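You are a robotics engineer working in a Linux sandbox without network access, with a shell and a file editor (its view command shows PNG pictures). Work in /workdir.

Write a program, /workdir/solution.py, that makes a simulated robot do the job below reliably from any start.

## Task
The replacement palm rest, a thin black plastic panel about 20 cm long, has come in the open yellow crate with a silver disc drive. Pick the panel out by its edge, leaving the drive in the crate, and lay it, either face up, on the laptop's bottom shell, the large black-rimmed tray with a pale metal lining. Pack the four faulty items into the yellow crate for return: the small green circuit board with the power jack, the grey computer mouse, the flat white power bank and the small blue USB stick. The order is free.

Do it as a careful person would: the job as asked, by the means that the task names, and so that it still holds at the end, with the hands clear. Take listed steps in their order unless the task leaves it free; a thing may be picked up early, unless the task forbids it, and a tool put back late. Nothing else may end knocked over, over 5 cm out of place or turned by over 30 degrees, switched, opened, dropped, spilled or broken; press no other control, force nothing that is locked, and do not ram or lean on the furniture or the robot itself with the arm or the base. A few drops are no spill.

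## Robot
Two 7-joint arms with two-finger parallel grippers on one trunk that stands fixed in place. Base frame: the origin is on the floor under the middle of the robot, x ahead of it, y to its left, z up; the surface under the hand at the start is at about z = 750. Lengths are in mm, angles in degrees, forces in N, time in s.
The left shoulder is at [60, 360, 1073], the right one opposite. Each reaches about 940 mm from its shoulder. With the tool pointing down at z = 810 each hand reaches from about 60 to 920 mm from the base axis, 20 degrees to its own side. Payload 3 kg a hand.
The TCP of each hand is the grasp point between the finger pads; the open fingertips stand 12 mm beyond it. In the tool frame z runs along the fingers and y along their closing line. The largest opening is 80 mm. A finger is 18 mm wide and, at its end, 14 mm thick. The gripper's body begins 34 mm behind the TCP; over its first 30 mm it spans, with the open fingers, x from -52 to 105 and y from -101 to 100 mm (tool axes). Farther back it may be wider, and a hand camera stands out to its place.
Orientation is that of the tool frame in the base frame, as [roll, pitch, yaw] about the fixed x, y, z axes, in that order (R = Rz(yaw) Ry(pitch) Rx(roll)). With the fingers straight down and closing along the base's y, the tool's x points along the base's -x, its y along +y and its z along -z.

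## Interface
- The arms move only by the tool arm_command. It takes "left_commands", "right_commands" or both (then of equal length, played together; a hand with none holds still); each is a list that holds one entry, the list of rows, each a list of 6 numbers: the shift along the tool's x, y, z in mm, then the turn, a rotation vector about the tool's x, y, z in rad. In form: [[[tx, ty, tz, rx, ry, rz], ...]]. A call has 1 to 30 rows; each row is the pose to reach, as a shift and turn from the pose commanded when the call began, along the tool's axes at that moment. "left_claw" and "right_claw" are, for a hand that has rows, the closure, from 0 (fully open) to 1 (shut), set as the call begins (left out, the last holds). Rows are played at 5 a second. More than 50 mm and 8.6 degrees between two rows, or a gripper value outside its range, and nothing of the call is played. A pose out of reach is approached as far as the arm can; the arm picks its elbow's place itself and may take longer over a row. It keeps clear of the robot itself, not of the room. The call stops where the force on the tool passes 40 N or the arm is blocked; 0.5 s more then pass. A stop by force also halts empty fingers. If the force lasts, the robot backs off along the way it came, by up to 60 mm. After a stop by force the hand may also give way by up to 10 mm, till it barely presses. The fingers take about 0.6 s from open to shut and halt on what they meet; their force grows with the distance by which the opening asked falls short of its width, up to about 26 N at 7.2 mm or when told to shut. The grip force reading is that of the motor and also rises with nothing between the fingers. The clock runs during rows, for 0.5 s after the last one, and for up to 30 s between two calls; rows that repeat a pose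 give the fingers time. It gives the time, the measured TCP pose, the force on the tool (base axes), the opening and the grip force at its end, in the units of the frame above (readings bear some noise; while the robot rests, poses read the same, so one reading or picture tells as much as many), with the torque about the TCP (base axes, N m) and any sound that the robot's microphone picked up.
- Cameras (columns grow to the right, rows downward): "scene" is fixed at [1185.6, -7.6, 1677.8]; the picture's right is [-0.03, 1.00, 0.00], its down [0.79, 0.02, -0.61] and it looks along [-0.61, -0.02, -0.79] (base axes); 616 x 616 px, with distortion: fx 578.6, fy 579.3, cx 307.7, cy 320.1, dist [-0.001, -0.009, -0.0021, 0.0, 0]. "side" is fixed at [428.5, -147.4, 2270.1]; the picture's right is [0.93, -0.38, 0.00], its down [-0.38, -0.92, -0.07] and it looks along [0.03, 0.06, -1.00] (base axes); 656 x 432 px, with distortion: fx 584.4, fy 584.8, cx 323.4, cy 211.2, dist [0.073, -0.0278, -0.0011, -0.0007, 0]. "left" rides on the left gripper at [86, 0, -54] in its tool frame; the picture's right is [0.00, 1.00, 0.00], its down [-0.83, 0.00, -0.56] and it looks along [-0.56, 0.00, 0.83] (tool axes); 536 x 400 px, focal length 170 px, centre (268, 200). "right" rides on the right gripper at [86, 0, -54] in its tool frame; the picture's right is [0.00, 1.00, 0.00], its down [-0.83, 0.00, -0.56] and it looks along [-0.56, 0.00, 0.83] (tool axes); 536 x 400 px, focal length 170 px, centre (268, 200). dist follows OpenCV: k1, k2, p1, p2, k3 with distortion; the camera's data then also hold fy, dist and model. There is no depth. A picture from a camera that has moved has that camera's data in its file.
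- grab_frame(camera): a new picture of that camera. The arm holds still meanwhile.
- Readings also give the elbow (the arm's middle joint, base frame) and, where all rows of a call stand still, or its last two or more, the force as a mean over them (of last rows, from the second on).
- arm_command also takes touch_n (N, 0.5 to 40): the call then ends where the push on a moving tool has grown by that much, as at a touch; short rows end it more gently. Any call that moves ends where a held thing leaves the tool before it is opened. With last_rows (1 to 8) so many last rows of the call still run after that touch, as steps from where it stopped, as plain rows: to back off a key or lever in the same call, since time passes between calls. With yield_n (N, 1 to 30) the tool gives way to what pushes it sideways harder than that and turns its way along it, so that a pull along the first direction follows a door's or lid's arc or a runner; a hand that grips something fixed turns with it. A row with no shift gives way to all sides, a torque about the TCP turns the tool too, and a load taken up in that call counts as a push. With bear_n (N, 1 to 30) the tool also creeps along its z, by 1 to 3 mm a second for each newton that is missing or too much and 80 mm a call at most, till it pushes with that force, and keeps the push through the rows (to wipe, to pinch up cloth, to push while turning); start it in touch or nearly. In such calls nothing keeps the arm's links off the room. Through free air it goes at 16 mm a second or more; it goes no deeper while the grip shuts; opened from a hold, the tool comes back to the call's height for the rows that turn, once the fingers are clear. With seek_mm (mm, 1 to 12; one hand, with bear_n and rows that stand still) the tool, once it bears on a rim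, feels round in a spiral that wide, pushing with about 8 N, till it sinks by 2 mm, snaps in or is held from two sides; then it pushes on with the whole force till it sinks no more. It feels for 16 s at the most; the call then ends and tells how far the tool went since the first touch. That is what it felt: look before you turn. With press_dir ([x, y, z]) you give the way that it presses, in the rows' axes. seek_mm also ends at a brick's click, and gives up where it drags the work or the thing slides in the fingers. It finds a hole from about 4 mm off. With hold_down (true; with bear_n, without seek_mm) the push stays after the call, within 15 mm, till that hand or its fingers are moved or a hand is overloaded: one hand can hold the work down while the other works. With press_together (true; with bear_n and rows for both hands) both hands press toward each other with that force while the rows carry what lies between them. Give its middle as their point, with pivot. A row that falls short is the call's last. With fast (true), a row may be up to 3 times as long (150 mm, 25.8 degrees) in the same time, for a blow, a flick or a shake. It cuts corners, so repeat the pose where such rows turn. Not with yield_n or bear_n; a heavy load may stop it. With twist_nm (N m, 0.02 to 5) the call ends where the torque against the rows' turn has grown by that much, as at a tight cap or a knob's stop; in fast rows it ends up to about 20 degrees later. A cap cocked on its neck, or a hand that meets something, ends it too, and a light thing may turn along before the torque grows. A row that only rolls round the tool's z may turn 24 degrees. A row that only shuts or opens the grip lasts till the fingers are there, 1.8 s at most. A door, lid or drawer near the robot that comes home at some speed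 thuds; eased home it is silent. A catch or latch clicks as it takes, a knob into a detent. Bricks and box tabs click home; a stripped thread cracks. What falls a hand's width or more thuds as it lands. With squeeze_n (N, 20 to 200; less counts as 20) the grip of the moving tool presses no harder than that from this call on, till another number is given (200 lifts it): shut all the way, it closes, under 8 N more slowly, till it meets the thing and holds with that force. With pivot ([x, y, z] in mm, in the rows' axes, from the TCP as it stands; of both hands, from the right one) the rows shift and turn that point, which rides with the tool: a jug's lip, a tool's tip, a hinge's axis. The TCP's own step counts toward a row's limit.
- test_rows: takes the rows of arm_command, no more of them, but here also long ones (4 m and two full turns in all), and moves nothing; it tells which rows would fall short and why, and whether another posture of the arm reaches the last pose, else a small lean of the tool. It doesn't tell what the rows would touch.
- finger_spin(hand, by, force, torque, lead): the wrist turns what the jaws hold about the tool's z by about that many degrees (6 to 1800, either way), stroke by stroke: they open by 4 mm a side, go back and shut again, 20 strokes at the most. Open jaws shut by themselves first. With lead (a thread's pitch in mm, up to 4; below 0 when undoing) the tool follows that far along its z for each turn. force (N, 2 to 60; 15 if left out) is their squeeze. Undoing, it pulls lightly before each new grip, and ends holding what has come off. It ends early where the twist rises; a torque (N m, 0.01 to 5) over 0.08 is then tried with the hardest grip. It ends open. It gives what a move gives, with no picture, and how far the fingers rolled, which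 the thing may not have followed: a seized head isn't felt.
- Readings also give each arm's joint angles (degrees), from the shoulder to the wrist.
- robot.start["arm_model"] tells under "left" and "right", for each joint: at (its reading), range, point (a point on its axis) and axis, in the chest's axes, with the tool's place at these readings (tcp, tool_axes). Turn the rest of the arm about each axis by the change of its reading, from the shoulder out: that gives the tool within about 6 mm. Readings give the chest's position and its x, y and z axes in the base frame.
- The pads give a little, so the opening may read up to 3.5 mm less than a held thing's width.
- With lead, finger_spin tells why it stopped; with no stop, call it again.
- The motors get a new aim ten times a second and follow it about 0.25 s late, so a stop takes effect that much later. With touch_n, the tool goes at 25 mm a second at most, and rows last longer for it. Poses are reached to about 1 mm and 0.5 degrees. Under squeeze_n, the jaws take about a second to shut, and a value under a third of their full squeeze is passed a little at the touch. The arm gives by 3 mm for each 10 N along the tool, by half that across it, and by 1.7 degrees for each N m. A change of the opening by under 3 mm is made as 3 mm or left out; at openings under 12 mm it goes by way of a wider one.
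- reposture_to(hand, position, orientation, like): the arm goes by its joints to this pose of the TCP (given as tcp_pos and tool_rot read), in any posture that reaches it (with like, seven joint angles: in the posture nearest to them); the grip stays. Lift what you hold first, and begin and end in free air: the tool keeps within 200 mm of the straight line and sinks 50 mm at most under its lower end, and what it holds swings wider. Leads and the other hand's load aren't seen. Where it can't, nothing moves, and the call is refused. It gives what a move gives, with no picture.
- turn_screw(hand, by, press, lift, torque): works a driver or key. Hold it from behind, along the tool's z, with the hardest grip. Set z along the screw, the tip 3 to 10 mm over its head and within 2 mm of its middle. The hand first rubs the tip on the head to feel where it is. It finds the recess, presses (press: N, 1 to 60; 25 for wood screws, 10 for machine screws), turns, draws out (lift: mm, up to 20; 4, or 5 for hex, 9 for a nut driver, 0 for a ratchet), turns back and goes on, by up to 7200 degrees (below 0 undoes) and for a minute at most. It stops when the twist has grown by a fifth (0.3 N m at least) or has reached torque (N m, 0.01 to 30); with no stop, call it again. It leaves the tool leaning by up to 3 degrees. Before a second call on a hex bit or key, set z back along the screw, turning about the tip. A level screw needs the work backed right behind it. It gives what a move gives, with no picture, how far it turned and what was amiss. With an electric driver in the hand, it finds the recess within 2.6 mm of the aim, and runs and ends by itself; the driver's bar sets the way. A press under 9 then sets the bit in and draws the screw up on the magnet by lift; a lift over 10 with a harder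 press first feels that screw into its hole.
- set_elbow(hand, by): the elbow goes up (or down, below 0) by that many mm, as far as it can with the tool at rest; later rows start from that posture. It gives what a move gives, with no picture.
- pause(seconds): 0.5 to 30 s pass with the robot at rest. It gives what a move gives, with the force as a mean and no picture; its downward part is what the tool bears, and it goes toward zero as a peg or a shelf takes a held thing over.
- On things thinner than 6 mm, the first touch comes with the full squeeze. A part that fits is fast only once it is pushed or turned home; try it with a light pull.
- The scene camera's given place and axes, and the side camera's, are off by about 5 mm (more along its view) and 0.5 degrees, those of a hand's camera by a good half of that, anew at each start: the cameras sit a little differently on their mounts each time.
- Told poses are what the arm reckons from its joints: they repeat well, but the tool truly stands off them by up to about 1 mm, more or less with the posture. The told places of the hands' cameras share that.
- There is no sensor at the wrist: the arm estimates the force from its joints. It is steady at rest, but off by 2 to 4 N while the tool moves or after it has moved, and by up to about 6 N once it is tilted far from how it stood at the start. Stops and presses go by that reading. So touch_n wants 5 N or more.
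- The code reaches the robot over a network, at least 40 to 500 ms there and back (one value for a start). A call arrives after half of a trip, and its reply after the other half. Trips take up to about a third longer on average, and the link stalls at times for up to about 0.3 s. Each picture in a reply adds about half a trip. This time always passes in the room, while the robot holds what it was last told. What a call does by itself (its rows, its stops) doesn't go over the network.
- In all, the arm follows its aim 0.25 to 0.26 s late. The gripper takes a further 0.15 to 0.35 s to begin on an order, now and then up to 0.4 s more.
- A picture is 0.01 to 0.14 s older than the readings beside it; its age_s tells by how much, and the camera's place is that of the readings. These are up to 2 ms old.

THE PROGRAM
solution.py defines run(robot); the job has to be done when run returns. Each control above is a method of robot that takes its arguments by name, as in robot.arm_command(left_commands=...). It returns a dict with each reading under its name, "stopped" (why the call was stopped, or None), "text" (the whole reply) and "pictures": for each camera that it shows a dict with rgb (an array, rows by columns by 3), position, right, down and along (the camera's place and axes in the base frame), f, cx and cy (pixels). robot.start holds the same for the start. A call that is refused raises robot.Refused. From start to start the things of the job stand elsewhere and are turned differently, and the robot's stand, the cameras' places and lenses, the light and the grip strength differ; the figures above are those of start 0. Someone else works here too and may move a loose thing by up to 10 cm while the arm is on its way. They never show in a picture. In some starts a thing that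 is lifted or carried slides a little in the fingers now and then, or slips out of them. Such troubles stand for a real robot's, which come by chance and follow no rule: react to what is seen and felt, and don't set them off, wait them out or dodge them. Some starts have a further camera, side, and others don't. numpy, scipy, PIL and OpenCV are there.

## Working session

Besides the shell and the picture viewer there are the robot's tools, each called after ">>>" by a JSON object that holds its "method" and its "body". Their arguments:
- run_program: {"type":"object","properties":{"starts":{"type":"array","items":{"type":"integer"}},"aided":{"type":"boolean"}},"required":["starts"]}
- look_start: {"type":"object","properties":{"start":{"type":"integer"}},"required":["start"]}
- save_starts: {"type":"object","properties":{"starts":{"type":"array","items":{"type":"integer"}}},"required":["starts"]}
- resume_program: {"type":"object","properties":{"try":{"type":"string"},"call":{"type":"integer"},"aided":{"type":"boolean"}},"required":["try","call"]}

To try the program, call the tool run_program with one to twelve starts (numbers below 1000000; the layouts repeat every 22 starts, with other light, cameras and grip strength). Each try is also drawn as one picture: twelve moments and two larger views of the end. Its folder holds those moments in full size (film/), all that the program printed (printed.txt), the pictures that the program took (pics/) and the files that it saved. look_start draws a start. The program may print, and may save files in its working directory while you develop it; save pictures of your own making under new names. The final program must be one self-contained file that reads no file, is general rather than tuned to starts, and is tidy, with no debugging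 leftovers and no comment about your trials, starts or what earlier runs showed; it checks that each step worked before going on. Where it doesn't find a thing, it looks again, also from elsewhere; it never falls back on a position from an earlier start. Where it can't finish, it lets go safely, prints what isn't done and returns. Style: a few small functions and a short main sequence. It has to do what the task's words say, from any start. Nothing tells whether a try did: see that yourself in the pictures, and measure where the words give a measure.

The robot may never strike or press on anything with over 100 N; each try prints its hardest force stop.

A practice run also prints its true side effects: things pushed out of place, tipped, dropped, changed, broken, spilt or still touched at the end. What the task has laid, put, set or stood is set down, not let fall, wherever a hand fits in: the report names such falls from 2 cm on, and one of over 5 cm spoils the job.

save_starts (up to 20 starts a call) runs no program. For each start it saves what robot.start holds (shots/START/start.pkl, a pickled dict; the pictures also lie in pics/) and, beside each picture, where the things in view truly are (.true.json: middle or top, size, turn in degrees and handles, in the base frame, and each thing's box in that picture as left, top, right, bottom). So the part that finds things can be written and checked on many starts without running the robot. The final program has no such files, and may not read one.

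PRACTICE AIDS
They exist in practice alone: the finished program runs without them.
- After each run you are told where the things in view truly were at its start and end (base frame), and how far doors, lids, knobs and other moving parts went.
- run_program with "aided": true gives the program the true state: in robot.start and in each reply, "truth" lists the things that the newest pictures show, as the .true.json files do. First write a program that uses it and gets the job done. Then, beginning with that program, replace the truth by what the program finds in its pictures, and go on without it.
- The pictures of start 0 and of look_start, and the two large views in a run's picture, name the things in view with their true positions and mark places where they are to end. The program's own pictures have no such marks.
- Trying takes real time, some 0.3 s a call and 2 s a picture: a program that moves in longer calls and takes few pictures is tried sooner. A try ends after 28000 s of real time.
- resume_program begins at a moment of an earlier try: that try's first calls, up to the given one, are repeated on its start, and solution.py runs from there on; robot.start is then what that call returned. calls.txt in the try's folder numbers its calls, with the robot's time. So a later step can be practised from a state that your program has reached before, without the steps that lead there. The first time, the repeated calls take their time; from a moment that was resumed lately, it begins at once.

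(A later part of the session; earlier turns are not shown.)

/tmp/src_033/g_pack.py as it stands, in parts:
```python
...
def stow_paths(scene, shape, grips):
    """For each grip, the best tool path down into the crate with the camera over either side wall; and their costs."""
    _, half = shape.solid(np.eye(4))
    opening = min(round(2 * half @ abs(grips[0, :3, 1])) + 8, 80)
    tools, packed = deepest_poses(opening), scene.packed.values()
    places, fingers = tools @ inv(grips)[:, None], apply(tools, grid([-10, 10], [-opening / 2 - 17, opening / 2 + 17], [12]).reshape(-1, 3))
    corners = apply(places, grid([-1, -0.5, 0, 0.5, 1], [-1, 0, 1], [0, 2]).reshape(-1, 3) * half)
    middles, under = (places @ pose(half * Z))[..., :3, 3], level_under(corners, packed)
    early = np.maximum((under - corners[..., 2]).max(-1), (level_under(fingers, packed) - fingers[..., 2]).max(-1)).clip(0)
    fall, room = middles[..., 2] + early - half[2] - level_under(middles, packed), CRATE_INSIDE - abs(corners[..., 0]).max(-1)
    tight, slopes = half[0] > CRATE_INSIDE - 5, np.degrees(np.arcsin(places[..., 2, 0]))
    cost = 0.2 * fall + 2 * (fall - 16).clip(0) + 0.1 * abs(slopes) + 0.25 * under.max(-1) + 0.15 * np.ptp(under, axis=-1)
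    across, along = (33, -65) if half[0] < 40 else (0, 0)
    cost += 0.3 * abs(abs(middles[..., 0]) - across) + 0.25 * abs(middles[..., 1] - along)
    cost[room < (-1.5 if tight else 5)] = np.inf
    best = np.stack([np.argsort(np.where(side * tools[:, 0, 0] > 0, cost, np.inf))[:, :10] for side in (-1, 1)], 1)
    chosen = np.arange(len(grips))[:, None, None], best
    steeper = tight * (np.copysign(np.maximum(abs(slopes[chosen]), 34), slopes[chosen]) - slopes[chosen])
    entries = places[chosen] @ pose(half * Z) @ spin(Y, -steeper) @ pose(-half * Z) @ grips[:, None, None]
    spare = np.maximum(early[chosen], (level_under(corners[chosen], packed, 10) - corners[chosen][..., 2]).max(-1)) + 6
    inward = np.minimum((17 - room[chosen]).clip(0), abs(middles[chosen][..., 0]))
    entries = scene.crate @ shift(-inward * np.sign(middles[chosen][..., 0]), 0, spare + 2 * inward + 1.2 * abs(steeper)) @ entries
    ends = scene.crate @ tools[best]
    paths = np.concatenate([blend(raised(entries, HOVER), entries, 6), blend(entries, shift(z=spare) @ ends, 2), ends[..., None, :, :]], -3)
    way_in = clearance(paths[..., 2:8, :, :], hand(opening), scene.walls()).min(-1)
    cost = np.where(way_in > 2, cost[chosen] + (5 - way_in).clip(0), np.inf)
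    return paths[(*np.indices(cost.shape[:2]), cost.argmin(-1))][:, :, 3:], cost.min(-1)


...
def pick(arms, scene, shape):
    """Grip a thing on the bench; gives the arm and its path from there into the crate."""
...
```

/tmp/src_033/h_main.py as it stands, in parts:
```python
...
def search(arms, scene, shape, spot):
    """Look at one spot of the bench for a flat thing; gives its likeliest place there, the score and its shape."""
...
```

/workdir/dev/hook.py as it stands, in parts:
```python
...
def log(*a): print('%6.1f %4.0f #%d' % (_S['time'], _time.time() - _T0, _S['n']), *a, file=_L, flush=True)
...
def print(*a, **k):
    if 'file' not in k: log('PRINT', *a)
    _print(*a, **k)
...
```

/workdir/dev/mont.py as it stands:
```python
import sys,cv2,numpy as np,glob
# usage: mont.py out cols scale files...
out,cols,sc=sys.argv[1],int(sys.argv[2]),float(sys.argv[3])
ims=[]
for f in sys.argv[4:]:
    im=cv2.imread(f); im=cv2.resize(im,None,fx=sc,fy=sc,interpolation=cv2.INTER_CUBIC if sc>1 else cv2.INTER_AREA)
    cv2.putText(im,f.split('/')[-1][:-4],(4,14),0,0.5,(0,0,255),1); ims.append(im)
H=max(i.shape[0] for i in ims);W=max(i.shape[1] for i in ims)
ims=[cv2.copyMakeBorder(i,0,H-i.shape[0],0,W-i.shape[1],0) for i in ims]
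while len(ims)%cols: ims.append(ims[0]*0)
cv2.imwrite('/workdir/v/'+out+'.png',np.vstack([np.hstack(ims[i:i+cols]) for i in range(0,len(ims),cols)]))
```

```bash
cd /workdir; cat > dev/slips.py <<'E'
import glob,re,sys
for f in sorted(glob.glob('/workdir/runs/0[2-9][0-9]_*/log.txt')):
    run=f.split('/')[-2]
    if run<sys.argv[1]: continue
    L=open(f).read().splitlines(); pick=None; out=[]
    for i,l in enumerate(L):
        if ' pick ' in l or 'take_panel' in l:
            m=re.findall(r'-?\d+\.\d*(?:e[-+]\d+)?',l.split('#')[1]); pick=(l.split()[0],l.split('pick')[1][:16] if ' pick ' in l else 'panel',m)
        if 'left the tool' in l and 'PRINT' not in l:
            nxt=next((x for x in L[i:] if ' pick ' in x or 'see_packed' in x or 'find_flat_panel' in x),'')
            z=re.search(r'\[\s*(-?[\d.]+)\s+(-?[\d.]+)\s+(-?[\d.]+)\s*\]',l).group(3)
            name=re.search(r'(\d+), \(',pick[1]).group(1) if pick and pick[1]!='panel' else 'panel'
            out.append('%s dt%.0f z%.0f r%s/%s%s'%(name,float(l.split()[0])-float(pick[0]) if pick else -1,float(z),re.search(r'row (\d+)',l).group(1),re.search(r'arm . +(\d+)',l).group(1),' INCRATE' if 'see_packed' in nxt and 'True' in nxt else ''))
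    if out: print(run,'; '.join(out))
E
python dev/slips.py 027
```

```text
Traceback (most recent call last):
  File "/workdir/dev/slips.py", line 12, in <module>
    name=re.search(r'(\d+), \(',pick[1]).group(1) if pick and pick[1]!='panel' else 'panel'
         ^^^^^^^^^^^^^^^^^^^^^^^^^^^^^^^^^^^^^
AttributeError: 'NoneType' object has no attribute 'group'
```

```bash
cd /workdir; cat > dev/slips.py <<'E'
import glob,re,sys
for f in sorted(glob.glob('/workdir/runs/0[2-9][0-9]_*/log.txt')):
    run=f.split('/')[-2]
    if run<sys.argv[1]: continue
    L=open(f).read().splitlines(); pick=None; out=[]; n=0
    for i,l in enumerate(L):
        if ' pick (' in l: pick=(l.split()[0],re.search(r"', (\d+)",l).group(1)); n+=1
        if 'take_panel' in l: pick=(l.split()[0],'panel')
        if 'left the tool' in l and 'PRINT' not in l:
            nxt=next((x for x in L[i:] if ' pick ' in x or 'see_packed' in x or 'find_flat_panel' in x),'')
            z=re.search(r'\[\s*(-?[\d.]+)\s+(-?[\d.]+)\s+(-?[\d.]+)\s*\]',l).group(3)
            out.append('%s dt%.0f z%.0f r%s/%s%s'%(pick[1] if pick else 'panel0',float(l.split()[0])-float(pick[0]) if pick else -1,float(z),re.search(r'row (\d+)',l).group(1),(re.search(r'arm . +(\d+)',l) or [0,0])[1],' INCRATE' if 'see_packed' in nxt and 'True' in nxt else ''))
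    if out: print(run,n,'; '.join(out))
E
python dev/slips.py 027
```

```text
027_start67 5 40 dt2 z821 r5/15
028_start82 7 68 dt3 z925 r10/20; 68 dt2 z885 r5/19; 60 dt3 z832 r11/15
028_start83 8 40 dt2 z910 r5/19; 40 dt11 z794 r18/18 INCRATE; 68 dt2 z827 r6/15; 68 dt2 z830 r8/15; 68 dt2 z825 r4/15
028_start85 14 60 dt19 z800 r16/16; 60 dt3 z847 r11/15; 60 dt2 z859 r5/19; 60 dt1 z851 r4/19; 60 dt2 z854 r5/19; 60 dt18 z800 r23/23
029_start100 5 60 dt3 z895 r13/15
030_start74 5 18 dt3 z915 r14/22
030_start75 5 68 dt2 z826 r4/16
031_start112 5 60 dt2 z881 r5/19
031_start116 6 panel dt8 z888 r5/7; 18 dt2 z916 r6/19; 18 dt2 z915 r7/19
031_start120 6 68 dt1 z870 r4/17; 60 dt3 z837 r12/15
031_start126 7 68 dt2 z918 r9/20; 60 dt3 z876 r13/15
032_start138 5 18 dt8 z862 r10/19 INCRATE; 40 dt8 z859 r9/17 INCRATE; 60 dt3 z888 r10/20
032_start141 4 panel dt7 z936 r5/5
032_start144 7 40 dt3 z916 r13/18; 68 dt2 z824 r4/15; 68 dt3 z833 r12/15
032_start148 5 68 dt1 z849 r5/20
032_start153 7 panel dt4 z1074 r1/6; 68 dt1 z827 r5/16; 68 dt1 z825 r4/16; 68 dt6 z942 r7/15
033_start138 9 18 dt2 z916 r7/19; 68 dt2 z828 r6/16; 68 dt4 z859 r15/15; 68 dt2 z913 r9/20; 68 dt2 z910 r6/18
033_start154 5 68 dt2 z868 r7/15
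033_start155 5 68 dt1 z826 r4/15
033_start156 4 18 dt9 z816 r13/16 INCRATE
034_start167 7 68 dt4 z942 r15/15; 68 dt2 z893 r5/19; 60 dt2 z823 r9/15
034_start169 5 18 dt12 z866 r9/19 INCRATE; 68 dt7 z953 r8/15
034_start172 4 panel dt6 z945 r5/5
034_start175 5 68 dt8 z950 r15/15 INCRATE; 60 dt2 z889 r6/19
```

```bash
cd /workdir; cat > dev/slides.py <<'E'
import glob,re,sys,numpy as np
for f in sorted(glob.glob('/workdir/runs/0[2-9][0-9]_*/log.txt')):
    run=f.split('/')[-2]
    if run<sys.argv[1]: continue
    L=open(f).read().splitlines(); last=None; out=[]
    slip=any('left the tool' in l for l in L)
    for i,l in enumerate(L):
        m=re.search(r'INHAND (.*?) \[(.*?)\] tilt (\d+)',l)
        if not m: continue
        v=np.array(m.group(2).split(),float); first=i+1<len(L) and ' pick (' in L[i+1]
        if not first and last and last[0]==m.group(1) and 'palm' not in m.group(1) and 'TOUCH' not in L[i-1] and 'as was asked' not in L[i-1] and np.abs(v).max()<60:
            z=re.search(r'\[\s*(-?[\d.]+)\s+(-?[\d.]+)\s+(-?[\d.]+)\s*\]',L[i-1]).group(3)
            out.append('%s %s z%.0f'%(m.group(1)[-5:],(v-last[1]).round().astype(int),float(z)))
        last=(m.group(1),v)
    if out: print(run,'S' if slip else '-','; '.join(out))
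E
python dev/slides.py 027
```

```text
027_start67 S  bank [1 0 4] z964
027_start76 -  bank [-1  0 -3] z795
028_start82 S board [-1  0  3] z914;  bank [ 0  0 -3] z789
028_start83 S stick [-2  1  2] z924
028_start85 S  bank [-1  0  3] z1077; mouse [ 2 -2  2] z924; mouse [-4  0  0] z920; mouse [-2  0  3] z919
028_start86 - stick [  1   0 -14] z794
029_start100 S board [-6  0 12] z918; board [ 4  0 -4] z795;  bank [-1  0  3] z875
029_start107 - mouse [ 0  0 -3] z803
029_start75 -  bank [-1  0  5] z942
029_start80 -  bank [0 0 6] z808
030_start72 - board [  5  -1 -15] z804
030_start74 S stick [ 2  0 -2] z797; board [-2 -1  2] z928;  bank [ 0 -1  2] z937
030_start75 S stick [0 0 3] z794
031_start120 S stick [-2  1  2] z934; board [0 0 3] z912
031_start126 S  bank [0 0 3] z1077
032_start137 - mouse [-2 -1  0] z914
032_start140 - board [0 0 3] z924
033_start138 S  bank [ 2  0 -1] z959
033_start155 S stick [-2 -1  2] z934;  bank [-2  0  3] z896
033_start156 S board [-1 -1  3] z798
033_start157 -  bank [ 0 -1  5] z818
034_start165 - board [-1  0  2] z798
034_start168 -  bank [-1  0  3] z860
034_start169 S board [ 0 -2  2] z926;  bank [-2  0  2] z850
034_start170 -  bank [-1  0 -3] z789
034_start175 S board [-1  0  4] z804
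```

```bash
cd /workdir; cat > dev/slips2.py <<'E'
import glob,re,sys,numpy as np,collections
from scipy.spatial.transform import Rotation as R
C=collections.defaultdict(lambda:[0,0])
for f in sorted(glob.glob('/workdir/runs/0[2-9][0-9]_*/log.txt')):
    run=f.split('/')[-2]
    if run<sys.argv[1]: continue
    L=open(f).read().splitlines()
    if not any('left the tool' in l for l in L): continue
    idx=[i for i,l in enumerate(L) if ' pick (' in l]+[len(L)]
    for a,b in zip(idx,idx[1:]):
        w=re.search(r"', (\d+)",L[a]).group(1); v=np.array(re.search(r'\[(.*?)\]',L[a]).group(1).replace(',',' ').split(),float)
        if len(v)<6: continue
        tilt=np.degrees(np.arccos(R.from_rotvec(v[3:],degrees=True).as_matrix()[2,2]))
        s=any('left the tool' in l for l in L[a:b]); k=(w,int(round(tilt/15)*15)); C[k][0]+=s; C[k][1]+=1
for k in sorted(C): print(k,C[k])
E
python dev/slips2.py 027; dev/lg 034_start169 | grep -v find_shape | awk '/pick .*60/{f=1} f' | head -14 | cut -c1-200;  dev/lg 034_start169 | grep -E "pick|see_packed|PRINT" | cut -c1-150
```

```text
('18', 0) [1, 3]
('18', 15) [1, 10]
('18', 30) [5, 12]
('18', 45) [0, 3]
('40', 0) [1, 2]
('40', 15) [2, 12]
('40', 30) [2, 9]
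('40', 45) [0, 4]
('60', 0) [1, 4]
('60', 15) [13, 37]
('68', 0) [4, 11]
('68', 15) [7, 12]
('68', 30) [12, 25]
('68', 45) [1, 1]
 532.0 687 #214 pick ('right', 60, ([ 18.7, -1.7, -16.3, -22.1, 1.2, 168.6]))
 536.7 696 #215 arm r 19 [ 415.2 -191.4 932.7] [-180. 0. -1.] w 63.5 F [-0.3, 0, -0.2] q [ 97 -42 -76 152 -52 55 -116] 
 536.7 697 #216 fit_crate [-1.7 -0.2 0. 0. 0. 0.1] 34.8 [ 436.3 -190.7 178.4] ([436, -191, 812], 179, 0)
 542.5 705 #217 truth moved computer mouse [435, -194, 930] -> [444, -195, 824] -100.0 14
 542.5 705 #217 arm r 15 [ 424. -191.8 826.4] [-180. -0. -2.] w 63.5 F [-0.4, 0.3, -0.6] q [ 120 -36 -107 150 -66 38 -108] 
 545.0 708 #218 truth moved computer mouse [444, -195, 824] -> [424, -226, 773] -88.0 0
 545.0 708 #218 arm r 6 [ 424. -191.9 826.4] [-180. -0. -2.] w 73.4 F [-0.2, 0.4, 0.2] q [ 120 -36 -107 150 -66 38 -108] 
 547.4 710 #219 arm r 7 [ 415.9 -191.6 932.4] [180. 0. -2.] w 73.4 F [0.5, -0.8, 0.2] q [ 96 -41 -75 152 -52 54 -116] 
 549.9 712 #220 arm r 6 [ 415.9 -191.5 932.1] [180. 0. -2.] w 79.5 F [0.4, -0.9, 0.3] q [ 97 -40 -75 152 -52 54 -116] 
 551.4 714 #221 arm r 2 [ 416. -190.6 990.2] [180. 0. -2.] w 79.5 F [-1.9, -0.1, -0.3] q [ 92 -46 -65 150 -47 64 -117] 
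 553.0 716 #222 arm r 4 [ 423.4 -166.3 989.3] [-180. -26. -2.] w 79.5 F [-2.7, 0, 1.9] q [ 84 -40 -56 158 -73 46 -95] 
 553.0 717 #223 see_packed ('mouse', True)
 556.9 720 #224 arm r 8 [ 423.2 -164.9 1240.4] [-180. -26. -2.] w 79.5 F [-2.7, -2, 0.9] q [ 85 -51 -33 134 -48 80 -114] 
 560.4 724 #225 arm r 13 [ 377.1 -367.7 1240.6] [-166. -12. -94.] w 79.5 F [-0.6, 1.6, -0.1] q [ 52 -59 -24 138 -39 95 -54] 
 268.8 359 #105 see_packed ('drive', False)
 268.8 359 #105 PRINT The drive is not seen lying in the crate; it is left where it is.
 295.5 390 #115 pick ('left', 18, ([ 12.5, -0.4, -17.7, -46.7, 0.3, 173.8]))
 308.0 411 #119 PRINT Setback: the left arm was stopped: row 9 (left hand): the held thing left the tool; the commanded pose is now the measured one
 362.3 472 #145 see_packed ('USB stick', True)
 389.4 501 #155 pick ('left', 40, ([ 6.7, 0.4, -17.3, -46.4, 0.6, 173.8]))
 414.7 547 #165 see_packed ('circuit board', True)
 434.9 576 #172 pick ('left', 68, ([-15.7, -0.8, -18.4, 0.2, 45. , 0.3]))
 441.7 585 #174 PRINT Setback: the left arm was stopped: row 8 (left hand): the held thing left the tool; the commanded pose is now the measured one
 477.0 622 #194 pick ('left', 68, ([ 9. , 0.2, -17.9, 0.1, 29.6, -0.1]))
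 500.6 654 #203 see_packed ('power bank', True)
 532.0 687 #214 pick ('right', 60, ([ 18.7, -1.7, -16.3, -22.1, 1.2, 168.6]))
 553.0 717 #223 see_packed ('mouse', True)
```

```bash
cd /workdir; dev/lg 034_start167 | grep -E "TRAY|drive|pick|PRINT|see_packed|TOUCH" | tail -n +8 | grep -v find_shape | cut -c1-190; python dev/mont.py m167 2 1 $(dev/pn 034_start167 17) $(dev/pn 034_start167 18) $(dev/pn 034_start167 21) $(dev/pn 034_start167 22); ls v | tail -3
```

```text
 154.5 217 #65 see_packed ('drive', False)
 154.5 217 #65 PRINT The drive is not seen lying in the crate; it is left where it is.
 181.2 249 #75 pick ('left', 18, ([ 9.6, -0.2, -16.6, 23.5, 0.2, -178.3]))
 192.2 265 #78 truth moved disc drive [354, 18, 808] -> [362, 0, 760] -151.0 0
 192.2 265 #78 truth moved disc drive eject button [385, -12, 862] -> [409, -58, 760] None None
 202.2 282 #84 see_packed ('USB stick', True)
 224.3 326 #92 pick ('left', 40, ([ 13. , -2.4, -18.2, -42.6, 5.6, 159.5]))
 235.8 348 #95 arm l 18 [416.6 50.9 800.6] [180. -8. 118.] w 39.1 F [1.6, -1.9, 1.4] q [ 9 24 29 136 -28 34 0] row 18 (left hand) TOUCH
 237.0 350 #96 arm l 1 [417.1 51.5 800.1] [180. -8. 118.] w 39.1 F [1, -2.9, -0.3] q [ 9 24 29 136 -28 34 0] row 1 (left hand) TOUCH
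 246.8 366 #102 see_packed ('circuit board', True)
 269.3 400 #111 pick ('left', 68, ([ 24.6, -0.3, -15.6, 0.4, -12.1, -0.1]))
 272.9 406 #112 PRINT Setback: the left arm was stopped: row 15 (left hand): the held thing left the tool; the commanded pose is now the measured one
 299.8 451 #124 pick ('left', 68, ([-17.4, 0.3, -17. , 18.2, 0.3, 179. ]))
 301.4 455 #125 PRINT Setback: the left arm was stopped: row 5 (left hand): the held thing left the tool; the commanded pose is now the measured one
 333.9 506 #139 pick ('right', 68, ([-30.1, -0.6, -14.2, 0. , -0.2, 180. ]))
 347.4 531 #143 arm r 13 [394.1 -21. 806.8] [-180. -16. -62.] w 67.6 F [0.1, 2, -2.1] q [ 24 22 23 135 -42 37 -36] row 12 (right hand) TOUCH
 348.7 533 #144 arm r 3 [394.6 -21.5 805.3] [180. -16. -61.] w 67.6 F [1.2, 2, -1.9] q [ 23 22 23 135 -42 37 -37] row 2 (right hand) TOUCH
 358.1 548 #150 see_packed ('power bank', True)
 374.3 574 #157 pick ('right', 60, ([-12.2, -0.1, -15.8, -23.5, -0.3, 178.4]))
 376.8 578 #158 PRINT Setback: the right arm was stopped: row 9 (right hand): the held thing left the tool; the commanded pose is now the measured one
 397.3 612 #169 pick ('right', 60, ([ 13. , -0.4, -15.9, 0.1, 14.6, 0.2]))
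 411.2 635 #173 arm r 17 [387.4 -7.4 811.5] [-180. -8. -61.] w 62.5 F [1.3, 0.6, 0.8] q [ 26 20 20 137 -31 29 -46] row 15 (right hand) TOUCH
 412.4 638 #174 arm r 4 [386.6 -6.2 811.1] [-180. -8. -61.] w 62.5 F [1.3, 1.1, 0.6] q [ 26 20 20 137 -31 29 -46] row 2 (right hand) TOUCH
 422.1 652 #180 see_packed ('mouse', True)
m167.png
m2.png
o.png
```

View /workdir/v/m167.png

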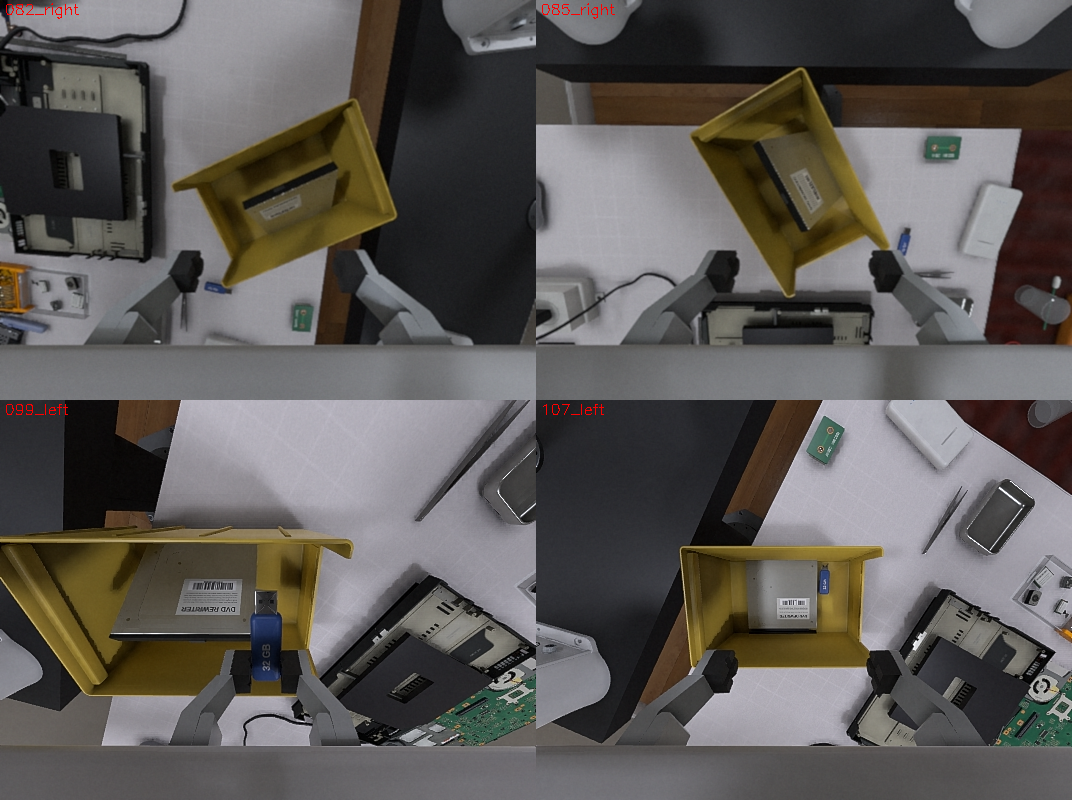

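```bash
cd /workdir; cd dev; python t14.py $(seq 44 65) | sed 's/ t [0-9.]* [0-9.]* //' > /tmp/a; cd ..; sed -i 's/- half\[2\] - level_under(middles, packed), CRATE_INSIDE/- half[2] - level_under(middles, packed, -12), CRATE_INSIDE/' src/g_pack.py; grep -n "level_under(middles" src/g_pack.py; cd dev; python t14.py $(seq 44 65) | sed 's/ t [0-9.]* [0-9.]* //' > /tmp/b; diff /tmp/a /tmp/b | cut -c1-140; grep -A4 "layout 15" /tmp/b
```

```text
32:    fall, room = middles[..., 2] + early - half[2] - level_under(middles, packed, -12), CRATE_INSIDE - abs(corners[..., 0]).max(-1)
2,5c2,5
<    USB sti r 21/14/12 w18 grip x -14 pitch  -0  | turn  33 tool [ 40. -53.  44.] pitch 8 tilt 8 I [ 28. -53.  28.] side 8 room 22
<    circuit r 20/17/15 w40 grip x  -1 pitch  15  | turn  37 tool [ 32. -53.  44.] pitch 8 tilt 7 I [ 33. -53.  27.] side 8 room 22
<    power b l 23/18/13 w68 grip x -30 pitch  15  | turn 148 tool [-28.   1.  38.] pitch 16 tilt 1 I [-1.  1. 21.] side -1 room 22
<    mouse r   27/14/11 w60 grip x  -9 pitch  15  | turn  17 tool [ 8.  1. 58.] pitch 16 tilt 1 I [ 3.  1. 41.] side 12 room 22
---
>    USB sti l 22/18/13 w18 grip x  -1 pitch  15  | turn 148 tool [-24. -47.  48.] pitch 16 tilt 1 I [-27. -47.  32.] side 8 room 22
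>    circuit r 23/20/17 w40 grip x   6 pitch  15  | turn  37 tool [ 24. -41.  44.] pitch 8 tilt 7 I [ 32. -41.  26.] side 9 room 22
>    power b l 42/36/27 w68 grip x  -8 pitch  15  | turn 148 tool [-8.  1. 52.] pitch -0 tilt 15 I [ 0.  1. 37.] side 2 room 22
>    mouse r   30/17/14 w60 grip x  -9 pitch  15  | turn  17 tool [ 8.  1. 58.] pitch 16 tilt 1 I [ 3.  1. 41.] side 12 room 22
12,15c12,15
<    USB sti l 23/19/13 w18 grip x  -1 pitch  15  | turn  94 tool [ 28. -59.  44.] pitch 8 tilt 7 I [ 29. -59.  27.] side 7 room 22
<    circuit r 25/19/14 w40 grip x  -8 pitch  15  | turn  18 tool [-36. -53.  48.] pitch 16 tilt 1 I [-32. -53.  32.] side 8 room 22
<    power b l 42/37/13 w68 grip x   3 pitch  30  | turn  76 tool [-12. -35.  76.] pitch -0 tilt 30 I [ -9. -35.  54.] side 1 room 22
<    mouse r   33/26/24 w60 grip x  -9 pitch  15  | turn  77 tool [-4. -5. 68.] pitch 16 tilt 1 I [ 1. -5. 51.] side 15 room 22
---
>    USB sti l 26/15/14 w18 grip x   0 pitch  -0  | turn  94 tool [ 28. -47.  44.] pitch -0 tilt 0 I [ 28. -47.  30.] side 7 room 22
>    circuit r 26/20/17 w40 grip x  -8 pitch  15  | turn  18 tool [-36. -41.  48.] pitch 16 tilt 1 I [-32. -41.  32.] side 8 room 22
>    power b l 46/37/27 w68 grip x -29 pitch  30  | turn  74 tool [28.  1. 44.] pitch 8 tilt 22 I [-1.  1. 37.] side 5 room 22
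>    mouse r   26/19/16 w60 grip x  -9 pitch  15  | turn  77 tool [-8.  1. 58.] pitch 16 tilt 1 I [-3.  1. 41.] side 12 room 22
17,20c17,20
<    USB sti l 20/18/16 w18 grip x   6 pitch  15  | turn  42 tool [-20. -53.  44.] pitch 8 tilt 7 I [-28. -53.  26.] side 8 room 22
<    circuit l 19/17/15 w40 grip x  -8 pitch  15  | turn   5 tool [-36. -53.  48.] pitch 16 tilt 1 I [-32. -53.  32.] side 8 room 22
<    power b l 39/36/26 w68 grip x -10 pitch  30  | turn  83 tool [ -8. -35.  66.] pitch 8 tilt 22 I [ -0. -35.  50.] side 6 room 22
<    mouse r   27/21/18 w60 grip x  -9 pitch  15  | turn  32 tool [-8. -5. 58.] pitch 16 tilt 1 I [-3. -5. 41.] side 12 room 22
---
>    USB sti l 21/19/17 w18 grip x   6 pitch  15  | turn  42 tool [-20. -47.  44.] pitch 8 tilt 7 I [-28. -47.  26.] side 8 room 22
>    circuit l 22/20/18 w40 grip x  -8 pitch  15  | turn   5 tool [-36. -41.  48.] pitch 16 tilt 1 I [-32. -41.  32.] side 8 room 22
>    power b l 47/27/26 w68 grip x -14 pitch -12  | turn 100 tool [-16.   1.  52.] pitch -0 tilt 12 I [-2.  1. 33.] side -0 room 22
>    mouse r   23/18/15 w60 grip x  -9 pitch  15  | turn  32 tool [-8.  1. 58.] pitch 16 tilt 1 I [-3.  1. 41.] side 12 room 22
22,25c22,25
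<    USB sti r 18/15/12 w18 grip x  -8 pitch  15  | turn  18 tool [ 32. -53.  48.] pitch 16 tilt 1 I [ 28. -53.  32.] side 7 room 22
<    circuit l 24/18/15 w40 grip x  -8 pitch  15  | turn  65 tool [ 36. -53.  48.] pitch 16 tilt 1 I [ 32. -53.  32.] side 8 room 22
<    power b l 50/36/13 w68 grip x -10 pitch  30  | turn  64 tool [  8. -35.  66.] pitch 8 tilt 22 I [  0. -35.  50.] side 6 room 26
<    mouse r   40/25/19 w60 grip x -16 pitch  15  | turn  58 tool [12. -5. 58.] pitch 16 tilt 1 I [-0. -8. 41.] side 11 room 22
---
>    USB sti r 19/16/13 w18 grip x  -1 pitch  15  | turn  18 tool [ 24. -47.  48.] pitch 16 tilt 1 I [ 27. -47.  32.] side 8 room 22
>    circuit l 27/21/18 w40 grip x  -8 pitch  15  | turn  65 tool [ 36. -41.  48.] pitch 16 tilt 1 I [ 32. -41.  32.] side 8 room 22
>    power b l 71/53/26 w68 grip x -23 pitch  30  | turn  60 tool [16.  1. 48.] pitch 24 tilt 6 I [-2.  1. 32.] side -1 room 26
>    mouse l   37/29/15 w60 grip x  -8 pitch  -0  | turn  78 tool [-8.  1. 52.] pitch -0 tilt 0 I [-0. -0. 38.] side 11 room 22
27,30c27,30
<    USB sti l 22/18/17 w18 grip x   3 pitch  30  | turn  52 tool [-24. -59.  44.] pitch 8 tilt 22 I [-30. -59.  23.] side 9 room 22
<    circuit r 21/18/15 w40 grip x  -8 pitch  15  | turn  84 tool [-36. -53.  48.] pitch 16 tilt 1 I [-32. -53.  32.] side 8 room 22
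<    power b l 44/35/26 w68 grip x -10 pitch  30  | turn  26 tool [ -8. -35.  66.] pitch 8 tilt 22 I [ -0. -35.  50.] side 6 room 22
<    mouse r   34/24/18 w60 grip x  -9 pitch  15  | turn  17 tool [-8. -5. 58.] pitch 16 tilt 1 I [-3. -5. 41.] side 12 room 22
---
>    USB sti r 25/20/18 w18 grip x  -1 pitch  15  | turn  48 tool [-24. -47.  48.] pitch 16 tilt 1 I [-27. -47.  32.] side 8 room 22
>    circuit r 24/21/18 w40 grip x  -1 pitch  15  | turn  84 tool [-28. -41.  48.] pitch 16 tilt 1 I [-31. -41.  32.] side 9 room 22
>    power b r 46/27/27 w68 grip x -30 pitch  -0  | turn  28 tool [-20.   1.  50.] pitch 24 tilt 24 I [ 2.  1. 25.] side 5 room 22
>    mouse r   30/21/14 w60 grip x  -9 pitch  15  | turn  17 tool [-8.  1. 58.] pitch 16 tilt 1 I [-3.  1. 41.] side 12 room 22
32,33c32,33
<    USB sti r 24/17/13 w18 grip x  -3 pitch  30  | turn  34 tool [ 24. -53.  48.] pitch 16 tilt 14 I [ 26. -53.  30.] side 11 room 22
<    circuit r 33/29/21 w60 grip x  -4 pitch  30  | turn  24 tool [ 28. -47.  48.] pitch 16 tilt 14 I [ 30. -47.  30.] side 21 room 22
---
>    USB sti r 26/19/15 w18 grip x  -3 pitch  30  | turn  34 tool [ 24. -47.  48.] pitch 16 tilt 14 I [ 26. -47.  30.] side 11 room 22
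>    circuit r 35/30/21 w60 grip x  -4 pitch  30  | turn  24 tool [ 28. -47.  48.] pitch 16 tilt 14 I [ 30. -47.  30.] side 21 room 22
37,40c37,40
<    USB sti l 26/18/12 w18 grip x  -3 pitch  30  | turn  45 tool [-24. -53.  48.] pitch 16 tilt 14 I [-26. -53.  30.] side 11 room 22
<    circuit l 25/16/14 w40 grip x  -1 pitch  15  | turn  19 tool [-32. -53.  44.] pitch 8 tilt 7 I [-33. -53.  27.] side 8 room 22
<    power b l 56/40/26 w68 grip x   3 pitch  30  | turn 113 tool [ -0. -35.  76.] pitch -0 tilt 30 I [ -3. -35.  54.] side 7 room 22
<    mouse r   34/22/19 w60 grip x  -9 pitch  15  | turn  57 tool [-8. -5. 58.] pitch 16 tilt 1 I [-3. -5. 41.] side 12 room 22
---
>    USB sti l 27/19/14 w18 grip x  -3 pitch  30  | turn  45 tool [-24. -47.  48.] pitch 16 tilt 14 I [-26. -47.  30.] side 11 room 22
>    circuit l 28/20/17 w40 grip x   6 pitch  15  | turn  19 tool [-24. -41.  44.] pitch 8 tilt 7 I [-32. -41.  26.] side 9 room 22
>    power b l 100/85/27 w68 grip x   9 pitch  30  | turn 113 tool [ 8.  1. 76.] pitch -0 tilt 30 I [-1.  1. 50.] side 8 room 22
>    mouse r   31/18/15 w60 grip x  -9 pitch  15  | turn  57 tool [-8.  1. 58.] pitch 16 tilt 1 I [-3.  1. 41.] side 12 room 22
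42,45c42,45
<    USB sti r 20/17/17 w18 grip x  -3 pitch  30  | turn  14 tool [-24. -53.  48.] pitch 16 tilt 14 I [-26. -53.  30.] side 11 room 22
<    circuit r 22/17/14 w40 grip x  -8 pitch  15  | turn  13 tool [-36. -53.  48.] pitch 16 tilt 1 I [-32. -53.  32.] side 8 room 22
<    power b l 25/21/13 w68 grip x -23 pitch  30  | turn 135 tool [16.  1. 48.] pitch 24 tilt 6 I [-2.  1. 32.] side -1 room 22
<    mouse r   47/41/36 w60 grip x  -3 pitch  30  | turn  54 tool [ 4.  1. 66.] pitch 8 tilt 22 I [ 5.  1. 48.] side 10 room 22
---
>    USB sti r 21/18/18 w18 grip x  -3 pitch  30  | turn  14 tool [-24. -47.  48.] pitch 16 tilt 14 I [-26. -47.  30.] side 11 room 22
>    circuit r 24/19/17 w40 grip x  -1 pitch  15  | turn  13 tool [-28. -41.  48.] pitch 16 tilt 1 I [-31. -41.  32.] side 9 room 22
>    power b l 44/39/27 w68 grip x -29 pitch  30  | turn 136 tool [28.  1. 44.] pitch 8 tilt 22 I [-1.  1. 37.] side 5 room 22
>    mouse r   58/47/41 w60 grip x  14 pitch  15  | turn  52 tool [12.  1. 76.] pitch -0 tilt 15 I [-2. -2. 55.] side 11 room 21
47,50c47,50
<    USB sti l 18/14/12 w18 grip x  -1 pitch  15  | turn  18 tool [ 28. -59.  44.] pitch 8 tilt 7 I [ 29. -59.  27.] side 7 room 22
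<    circuit r 21/17/14 w40 grip x  -8 pitch  15  | turn  25 tool [ 36. -53.  48.] pitch 16 tilt 1 I [ 32. -53.  32.] side 8 room 22
<    power b l 31/15/12 w68 grip x -14 pitch -12  | turn  12 tool [-16.   1.  52.] pitch -0 tilt 12 I [-2.  1. 33.] side -0 room 26
<    mouse r   27/16/12 w60 grip x  -1 pitch  15  | turn  69 tool [-4.  1. 66.] pitch 8 tilt 7 I [-3.  1. 49.] side 13 room 22
---
>    USB sti l 20/16/13 w18 grip x   6 pitch  15  | turn  18 tool [ 20. -47.  44.] pitch 8 tilt 7 I [ 28. -47.  26.] side 8 room 22
>    circuit r 24/20/17 w40 grip x  -1 pitch  15  | turn  25 tool [ 28. -41.  48.] pitch 16 tilt 1 I [ 31. -41.  32.] side 9 room 22
>    power b l 57/53/27 w68 grip x -23 pitch  30  | turn   6 tool [16.  1. 48.] pitch 24 tilt 6 I [-2.  1. 32.] side -1 room 26
>    mouse r   30/19/16 w60 grip x  -1 pitch  15  | turn  69 tool [-4.  1. 66.] pitch 8 tilt 7 I [-3.  1. 49.] side 13 room 22
53,54c53,54
<    circuit r 18/13/13 w40 grip x  -7 pitch  -0  | turn  14 tool [ 40. -59.  44.] pitch 8 tilt 8 I [ 35. -59.  29.] side 6 room 22
<    power b r 41/28/17 w68 grip x -28 pitch -12  | turn  21 tool [28.  1. 44.] pitch 8 tilt 20 I [ 3.  1. 18.] side 2 room 26
---
>    circuit r 23/19/19 w40 grip x   9 pitch  30  | turn  25 tool [-20. -53.  44.] pitch 8 tilt 22 I [-32. -53.  20.] side 11 room 22
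>    power b r 41/28/19 w68 grip x -28 pitch -12  | turn  21 tool [28.  1. 44.] pitch 8 tilt 20 I [ 3.  1. 18.] side 2 room 26
57,60c57,60
<    USB sti l 23/20/17 w18 grip x  -3 pitch  30  | turn  23 tool [-24. -53.  48.] pitch 16 tilt 14 I [-26. -53.  30.] side 11 room 22
<    circuit r 32/22/15 w40 grip x   3 pitch  30  | turn  73 tool [ 24. -53.  48.] pitch 16 tilt 14 I [ 32. -53.  28.] side 9 room 22
<    power b l 40/21/14 w68 grip x -14 pitch -12  | turn  88 tool [-16.   1.  52.] pitch -0 tilt 12 I [-2.  1. 33.] side -0 room 22
<    mouse l   44/17/12 w60 grip x -15 pitch -12  | turn  71 tool [-20.   1.  52.] pitch -0 tilt 12 I [-5.  1. 32.] side 11 room 22
---
>    USB sti l 25/22/19 w18 grip x  -3 pitch  30  | turn  23 tool [-24. -47.  48.] pitch 16 tilt 14 I [-26. -47.  30.] side 11 room 22
>    circuit r 32/23/18 w40 grip x  -3 pitch  30  | turn  73 tool [ 28. -41.  48.] pitch 16 tilt 14 I [ 30. -41.  30.] side 12 room 22
>    power b r 36/28/28 w68 grip x -30 pitch  -0  | turn  90 tool [20.  1. 50.] pitch 24 tilt 24 I [-2.  1. 25.] side 5 room 22
>    mouse l   48/21/16 w60 grip x -15 pitch -12  | turn 111 tool [20.  1. 52.] pitch -0 tilt 12 I [ 5.  1. 32.] side 11 room 22
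62,65c62,65
<    USB sti l 17/14/12 w18 grip x  -1 pitch  15  | turn  48 tool [ 28. -59.  44.] pitch 8 tilt 7 I [ 29. -59.  27.] side 7 room 22
<    circuit l 20/18/15 w40 grip x  -8 pitch  15  | turn  78 tool [ 36. -53.  48.] pitch 16 tilt 1 I [ 32. -53.  32.] side 8 room 22
<    power b r 35/15/13 w68 grip x -14 pitch -12  | turn  41 tool [-16.   1.  52.] pitch -0 tilt 12 I [-2.  1. 33.] side -0 room 22
<    mouse r   24/17/11 w60 grip x  -9 pitch  15  | turn 159 tool [-8.  1. 58.] pitch 16 tilt 1 I [-3.  1. 41.] side 12 room 22
---
>    USB sti l 18/16/14 w18 grip x   6 pitch  15  | turn  48 tool [ 20. -47.  44.] pitch 8 tilt 7 I [ 28. -47.  26.] side 8 room 22
>    circuit l 23/21/18 w40 grip x  -8 pitch  15  | turn  78 tool [ 36. -41.  48.] pitch 16 tilt 1 I [ 32. -41.  32.] side 8 room 22
>    power b l 67/53/26 w68 grip x -23 pitch  30  | turn  40 tool [16.  1. 48.] pitch 24 tilt 6 I [-2.  1. 32.] side -1 room 22
>    mouse r   28/20/15 w60 grip x  -9 pitch  15  | turn 159 tool [-8.  1. 58.] pitch 16 tilt 1 I [-3.  1. 41.] side 12 room 22
67,69c67,69
<    USB sti l 20/18/17 w18 grip x -10 pitch  30  | turn  55 tool [ 32. -53.  48.] pitch 16 tilt 14 I [ 27. -53.  31.] side 10 room 22
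<    circuit r 30/24/14 w60 grip x -10 pitch -12  | turn  68 tool [-40. -47.  48.] pitch 16 tilt 28 I [-36. -47.  27.] side 17 room 23
<    power b l 47/25/20 w68 grip x -23 pitch  30  | turn  50 tool [16.  1. 48.] pitch 24 tilt 6 I [-2.  1. 32.] side -1 room 22
---
>    USB sti l 22/20/19 w18 grip x -10 pitch  30  | turn  55 tool [ 32. -47.  48.] pitch 16 tilt 14 I [ 27. -47.  31.] side 10 room 22
>    circuit r 30/24/17 w60 grip x -10 pitch -12  | turn  68 tool [-40. -47.  48.] pitch 16 tilt 28 I [-36. -47.  27.] side 17 room 23
>    power b l 47/25/19 w68 grip x -23 pitch  30  | turn  50 tool [16.  1. 48.] pitch 24 tilt 6 I [-2.  1. 32.] side -1 room 22
72,75c72,75
<    USB sti r 20/15/12 w18 grip x  -8 pitch  15  | turn  32 tool [-32. -53.  48.] pitch 16 tilt 1 I [-28. -53.  32.] side 7 room 22
<    circuit l 20/19/15 w40 grip x  -1 pitch  15  | turn  43 tool [ 32. -53.  44.] pitch 8 tilt 7 I [ 33. -53.  27.] side 8 room 22
<    power b l 42/35/13 w68 grip x -10 pitch  30  | turn  24 tool [  8. -35.  66.] pitch 8 tilt 22 I [  0. -35.  50.] side 6 room 22
<    mouse l   33/21/19 w60 grip x -16 pitch  -0  | turn 125 tool [-16.  -5.  52.] pitch -0 tilt 0 I [-0. -5. 38.] side 15 room 22
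---
>    USB sti r 21/16/13 w18 grip x  -1 pitch  15  | turn  32 tool [-24. -47.  48.] pitch 16 tilt 1 I [-27. -47.  32.] side 8 room 22
>    circuit l 21/20/17 w40 grip x   6 pitch  15  | turn  43 tool [ 24. -41.  44.] pitch 8 tilt 7 I [ 32. -41.  26.] side 9 room 22
>    power b l 71/62/27 w68 grip x -16 pitch  30  | turn  17 tool [12.  1. 58.] pitch 16 tilt 14 I [-1.  1. 43.] side 2 room 22
>    mouse l   30/17/15 w60 grip x -16 pitch  -0  | turn 125 tool [-16.   1.  52.] pitch -0 tilt 0 I [-0.  1. 38.] side 15 room 22
78,80c78,80
<    circuit l 24/18/14 w40 grip x  -4 pitch  30  | turn  52 tool [ 32. -59.  44.] pitch 8 tilt 22 I [ 31. -59.  26.] side 12 room 29
<    power b l 44/34/17 w68 grip x  -4 pitch  30  | turn  59 tool [  4. -41.  52.] pitch -0 tilt 30 I [  0. -41.  34.] side 9 room 26
<    mouse r   76/52/27 w60 grip x  -4 pitch  30  | turn 135 tool [ -4. -41.  66.] pitch 8 tilt 22 I [ -5. -41.  48.] side 10 room 22
---
>    circuit l 25/21/19 w40 grip x  -1 pitch  45  | turn 136 tool [-28. -53.  44.] pitch 8 tilt 37 I [-30. -53.  21.] side 17 room 22
>    power b l 55/41/17 w68 grip x -23 pitch  30  | turn  52 tool [16.  1. 48.] pitch 24 tilt 6 I [-2.  1. 32.] side -1 room 26
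>    mouse r   78/55/19 w60 grip x  -4 pitch  30  | turn 135 tool [-4.  1. 66.] pitch 8 tilt 22 I [-5.  1. 48.] side 10 room 22
83,85c83,85
<    circuit r 20/16/15 w40 grip x   6 pitch  15  | turn  85 tool [-24. -59.  44.] pitch 8 tilt 7 I [-32. -59.  26.] side 9 room 22
<    power b r 24/19/17 w68 grip x -30 pitch  -0  | turn  67 tool [-28.   1.  38.] pitch 16 tilt 16 I [-3.  1. 16.] side 0 room 22
<    mouse r   16/14/10 w60 grip x -17 pitch  15  | turn  29 tool [-16.   1.  44.] pitch 8 tilt 7 I [-1.  1. 29.] side 15 room 22
---
>    circuit r 31/25/20 w40 grip x   8 pitch  30  | turn  73 tool [-20. -35.  44.] pitch 8 tilt 22 I [-32. -39.  21.] side 7 room 22
>    power b r 48/31/31 w68 grip x -30 pitch  -0  | turn  66 tool [-28.   1.  44.] pitch 8 tilt 8 I [-0.  1. 25.] side 1 room 22
>    mouse r   20/18/13 w60 grip x -17 pitch  15  | turn  29 tool [-16.   1.  44.] pitch 8 tilt 7 I [-1.  1. 29.] side 15 room 22
87,90c87,90
<    USB sti r 34/30/26 w18 grip x  -9 pitch  30  | turn  46 tool [-32. -53.  48.] pitch 16 tilt 14 I [-28. -57.  31.] side 9 room 22
<    circuit l 27/25/22 w40 grip x   4 pitch  45  | turn  40 tool [-16. -59.  54.] pitch 24 tilt 21 I [-31. -59.  30.] side 12 room 22
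<    power b l 32/20/14 w68 grip x -29 pitch  30  | turn  85 tool [24.  1. 44.] pitch 16 tilt 14 I [-3.  1. 33.] side -1 room 22
<    mouse r   29/16/11 w60 grip x  -1 pitch  15  | turn  47 tool [ 4.  1. 66.] pitch 8 tilt 7 I [ 3.  1. 49.] side 13 room 22
---
>    USB sti r 36/32/26 w18 grip x  -9 pitch  30  | turn  46 tool [-32. -47.  48.] pitch 16 tilt 14 I [-28. -51.  31.] side 9 room 22
>    circuit l 30/27/22 w40 grip x   4 pitch  45  | turn 147 tool [ 20. -47.  58.] pitch 16 tilt 29 I [ 31. -47.  32.] side 13 room 22
>    power b l 38/26/20 w68 grip x -29 pitch  30  | turn  97 tool [-24.   1.  44.] pitch 16 tilt 14 I [ 3.  1. 33.] side -1 room 22
>    mouse r   31/17/14 w60 grip x  -1 pitch  15  | turn  47 tool [ 4.  1. 66.] pitch 8 tilt 7 I [ 3.  1. 49.] side 13 room 22
92,95c92,95
<    USB sti r 19/14/12 w18 grip x  -1 pitch  15  | turn  37 tool [-28. -59.  44.] pitch 8 tilt 7 I [-29. -59.  27.] side 7 room 22
<    circuit r 19/17/14 w40 grip x  -8 pitch  15  | turn   4 tool [-36. -53.  48.] pitch 16 tilt 1 I [-32. -53.  32.] side 8 room 22
<    power b l 41/36/26 w68 grip x -23 pitch  30  | turn 120 tool [ 16. -35.  44.] pitch 8 tilt 22 I [ -6. -35.  34.] side -0 room 22
<    mouse r   30/25/23 w60 grip x  -9 pitch  15  | turn  40 tool [-4. -5. 68.] pitch 16 tilt 1 I [ 1. -5. 51.] side 15 room 22
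---
>    USB sti r 20/16/13 w18 grip x  -1 pitch  15  | turn  37 tool [-24. -47.  48.] pitch 16 tilt 1 I [-27. -47.  32.] side 8 room 22
>    circuit r 22/19/17 w40 grip x  -1 pitch  15  | turn   4 tool [-28. -41.  48.] pitch 16 tilt 1 I [-31. -41.  32.] side 9 room 22
>    power b l 45/38/27 w68 grip x -29 pitch  30  | turn 120 tool [28.  1. 44.] pitch 8 tilt 22 I [-1.  1. 37.] side 5 room 22
>    mouse r   22/18/15 w60 grip x  -9 pitch  15  | turn  40 tool [-8.  1. 58.] pitch 16 tilt 1 I [-3.  1. 41.] side 12 room 22
98,100c98,100
<    circuit l 20/17/13 w40 grip x  -3 pitch  30  | turn  40 tool [-32. -53.  44.] pitch 8 tilt 22 I [-31. -53.  26.] side 12 room 22
<    power b l 37/30/17 w68 grip x -16 pitch  15  | turn 173 tool [ 12. -35.  52.] pitch -0 tilt 15 I [ -4. -35.  39.] side -1 room 22
<    mouse r   24/22/19 w60 grip x  -9 pitch  15  | turn  13 tool [-8. -5. 58.] pitch 16 tilt 1 I [-3. -5. 41.] side 12 room 22
---
>    circuit l 22/18/16 w40 grip x   9 pitch  30  | turn 147 tool [ 20. -53.  44.] pitch 8 tilt 22 I [ 32. -53.  20.] side 11 room 22
>    power b l 53/48/23 w68 grip x -29 pitch  30  | turn  16 tool [-24.   1.  44.] pitch 16 tilt 14 I [ 3.  1. 33.] side -1 room 22
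>    mouse r   16/14/11 w60 grip x  -9 pitch  15  | turn  13 tool [-8.  1. 58.] pitch 16 tilt 1 I [-3.  1. 41.] side 12 room 22
102,105c102,105
<    USB sti l 29/26/25 w18 grip x  -3 pitch  30  | turn  22 tool [-24. -53.  48.] pitch 16 tilt 14 I [-26. -53.  30.] side 11 room 22
<    circuit r 26/19/14 w40 grip x -14 pitch  -0  | turn  50 tool [-44. -53.  48.] pitch 16 tilt 16 I [-35. -53.  30.] side 7 room 22
<    power b r 28/17/13 w68 grip x -30 pitch  -0  | turn 136 tool [-28.   1.  38.] pitch 16 tilt 16 I [-3.  1. 16.] side 0 room 22
<    mouse r   25/16/12 w60 grip x  -9 pitch  15  | turn  85 tool [-8.  1. 58.] pitch 16 tilt 1 I [-3.  1. 41.] side 12 room 22
---
>    USB sti l 30/28/25 w18 grip x  -3 pitch  30  | turn  22 tool [-24. -47.  48.] pitch 16 tilt 14 I [-26. -47.  30.] side 11 room 22
>    circuit r 29/20/15 w40 grip x  -1 pitch  15  | turn  48 tool [-28. -41.  48.] pitch 16 tilt 1 I [-31. -41.  32.] side 9 room 22
>    power b r 37/29/27 w68 grip x -30 pitch  -0  | turn 137 tool [-20.   1.  50.] pitch 24 tilt 24 I [ 2.  1. 25.] side 5 room 22
>    mouse r   28/19/16 w60 grip x  -9 pitch  15  | turn  85 tool [-8.  1. 58.] pitch 16 tilt 1 I [-3.  1. 41.] side 12 room 22
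107,110c107,110
<    USB sti l 20/18/12 w18 grip x  -4 pitch  30  | turn  46 tool [-24. -53.  48.] pitch 16 tilt 14 I [-26. -53.  30.] side 11 room 22
<    circuit l 25/20/14 w40 grip x   3 pitch  30  | turn  37 tool [-24. -53.  48.] pitch 16 tilt 14 I [-32. -53.  28.] side 9 room 22
<    power b l 47/35/13 w68 grip x -10 pitch  30  | turn  26 tool [ -8. -35.  66.] pitch 8 tilt 22 I [ -0. -35.  50.] side 6 room 22
<    mouse l   35/18/18 w60 grip x  -8 pitch  -0  | turn  29 tool [-8. -5. 52.] pitch -0 tilt 0 I [-0. -5. 38.] side 15 room 22
---
>    USB sti l 27/16/14 w18 grip x   6 pitch  15  | turn  44 tool [-20. -47.  44.] pitch 8 tilt 7 I [-28. -47.  26.] side 8 room 22
>    circuit r 31/23/17 w40 grip x -13 pitch -12  | turn  49 tool [ 44. -47.  54.] pitch 24 tilt 36 I [ 40. -47.  31.] side 6 room 22
>    power b l 37/25/19 w68 grip x -29 pitch  30  | turn  19 tool [-24.   1.  44.] pitch 16 tilt 14 I [ 3.  1. 33.] side -1 room 22
>    mouse l   28/11/11 w60 grip x  -8 pitch  -0  | turn  29 tool [-8.  1. 52.] pitch -0 tilt 0 I [-0.  1. 38.] side 15 room 22
layout 15
   USB sti l 24/19/16 w18 grip x   3 pitch  30  | turn  30 tool [ 28. -65.  44.] pitch -0 tilt 30 I [ 31. -65.  22.] side 10 room 30
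   circuit l 25/21/19 w40 grip x  -1 pitch  45  | turn 136 tool [-28. -53.  44.] pitch 8 tilt 37 I [-30. -53.  21.] side 17 room 22
   power b l 55/41/17 w68 grip x -23 pitch  30  | turn  52 tool [16.  1. 48.] pitch 24 tilt 6 I [-2.  1. 32.] side -1 room 26
   mouse r   78/55/19 w60 grip x  -4 pitch  30  | turn 135 tool [-4.  1. 66.] pitch 8 tilt 22 I [-5.  1. 48.] side 10 room 22
```

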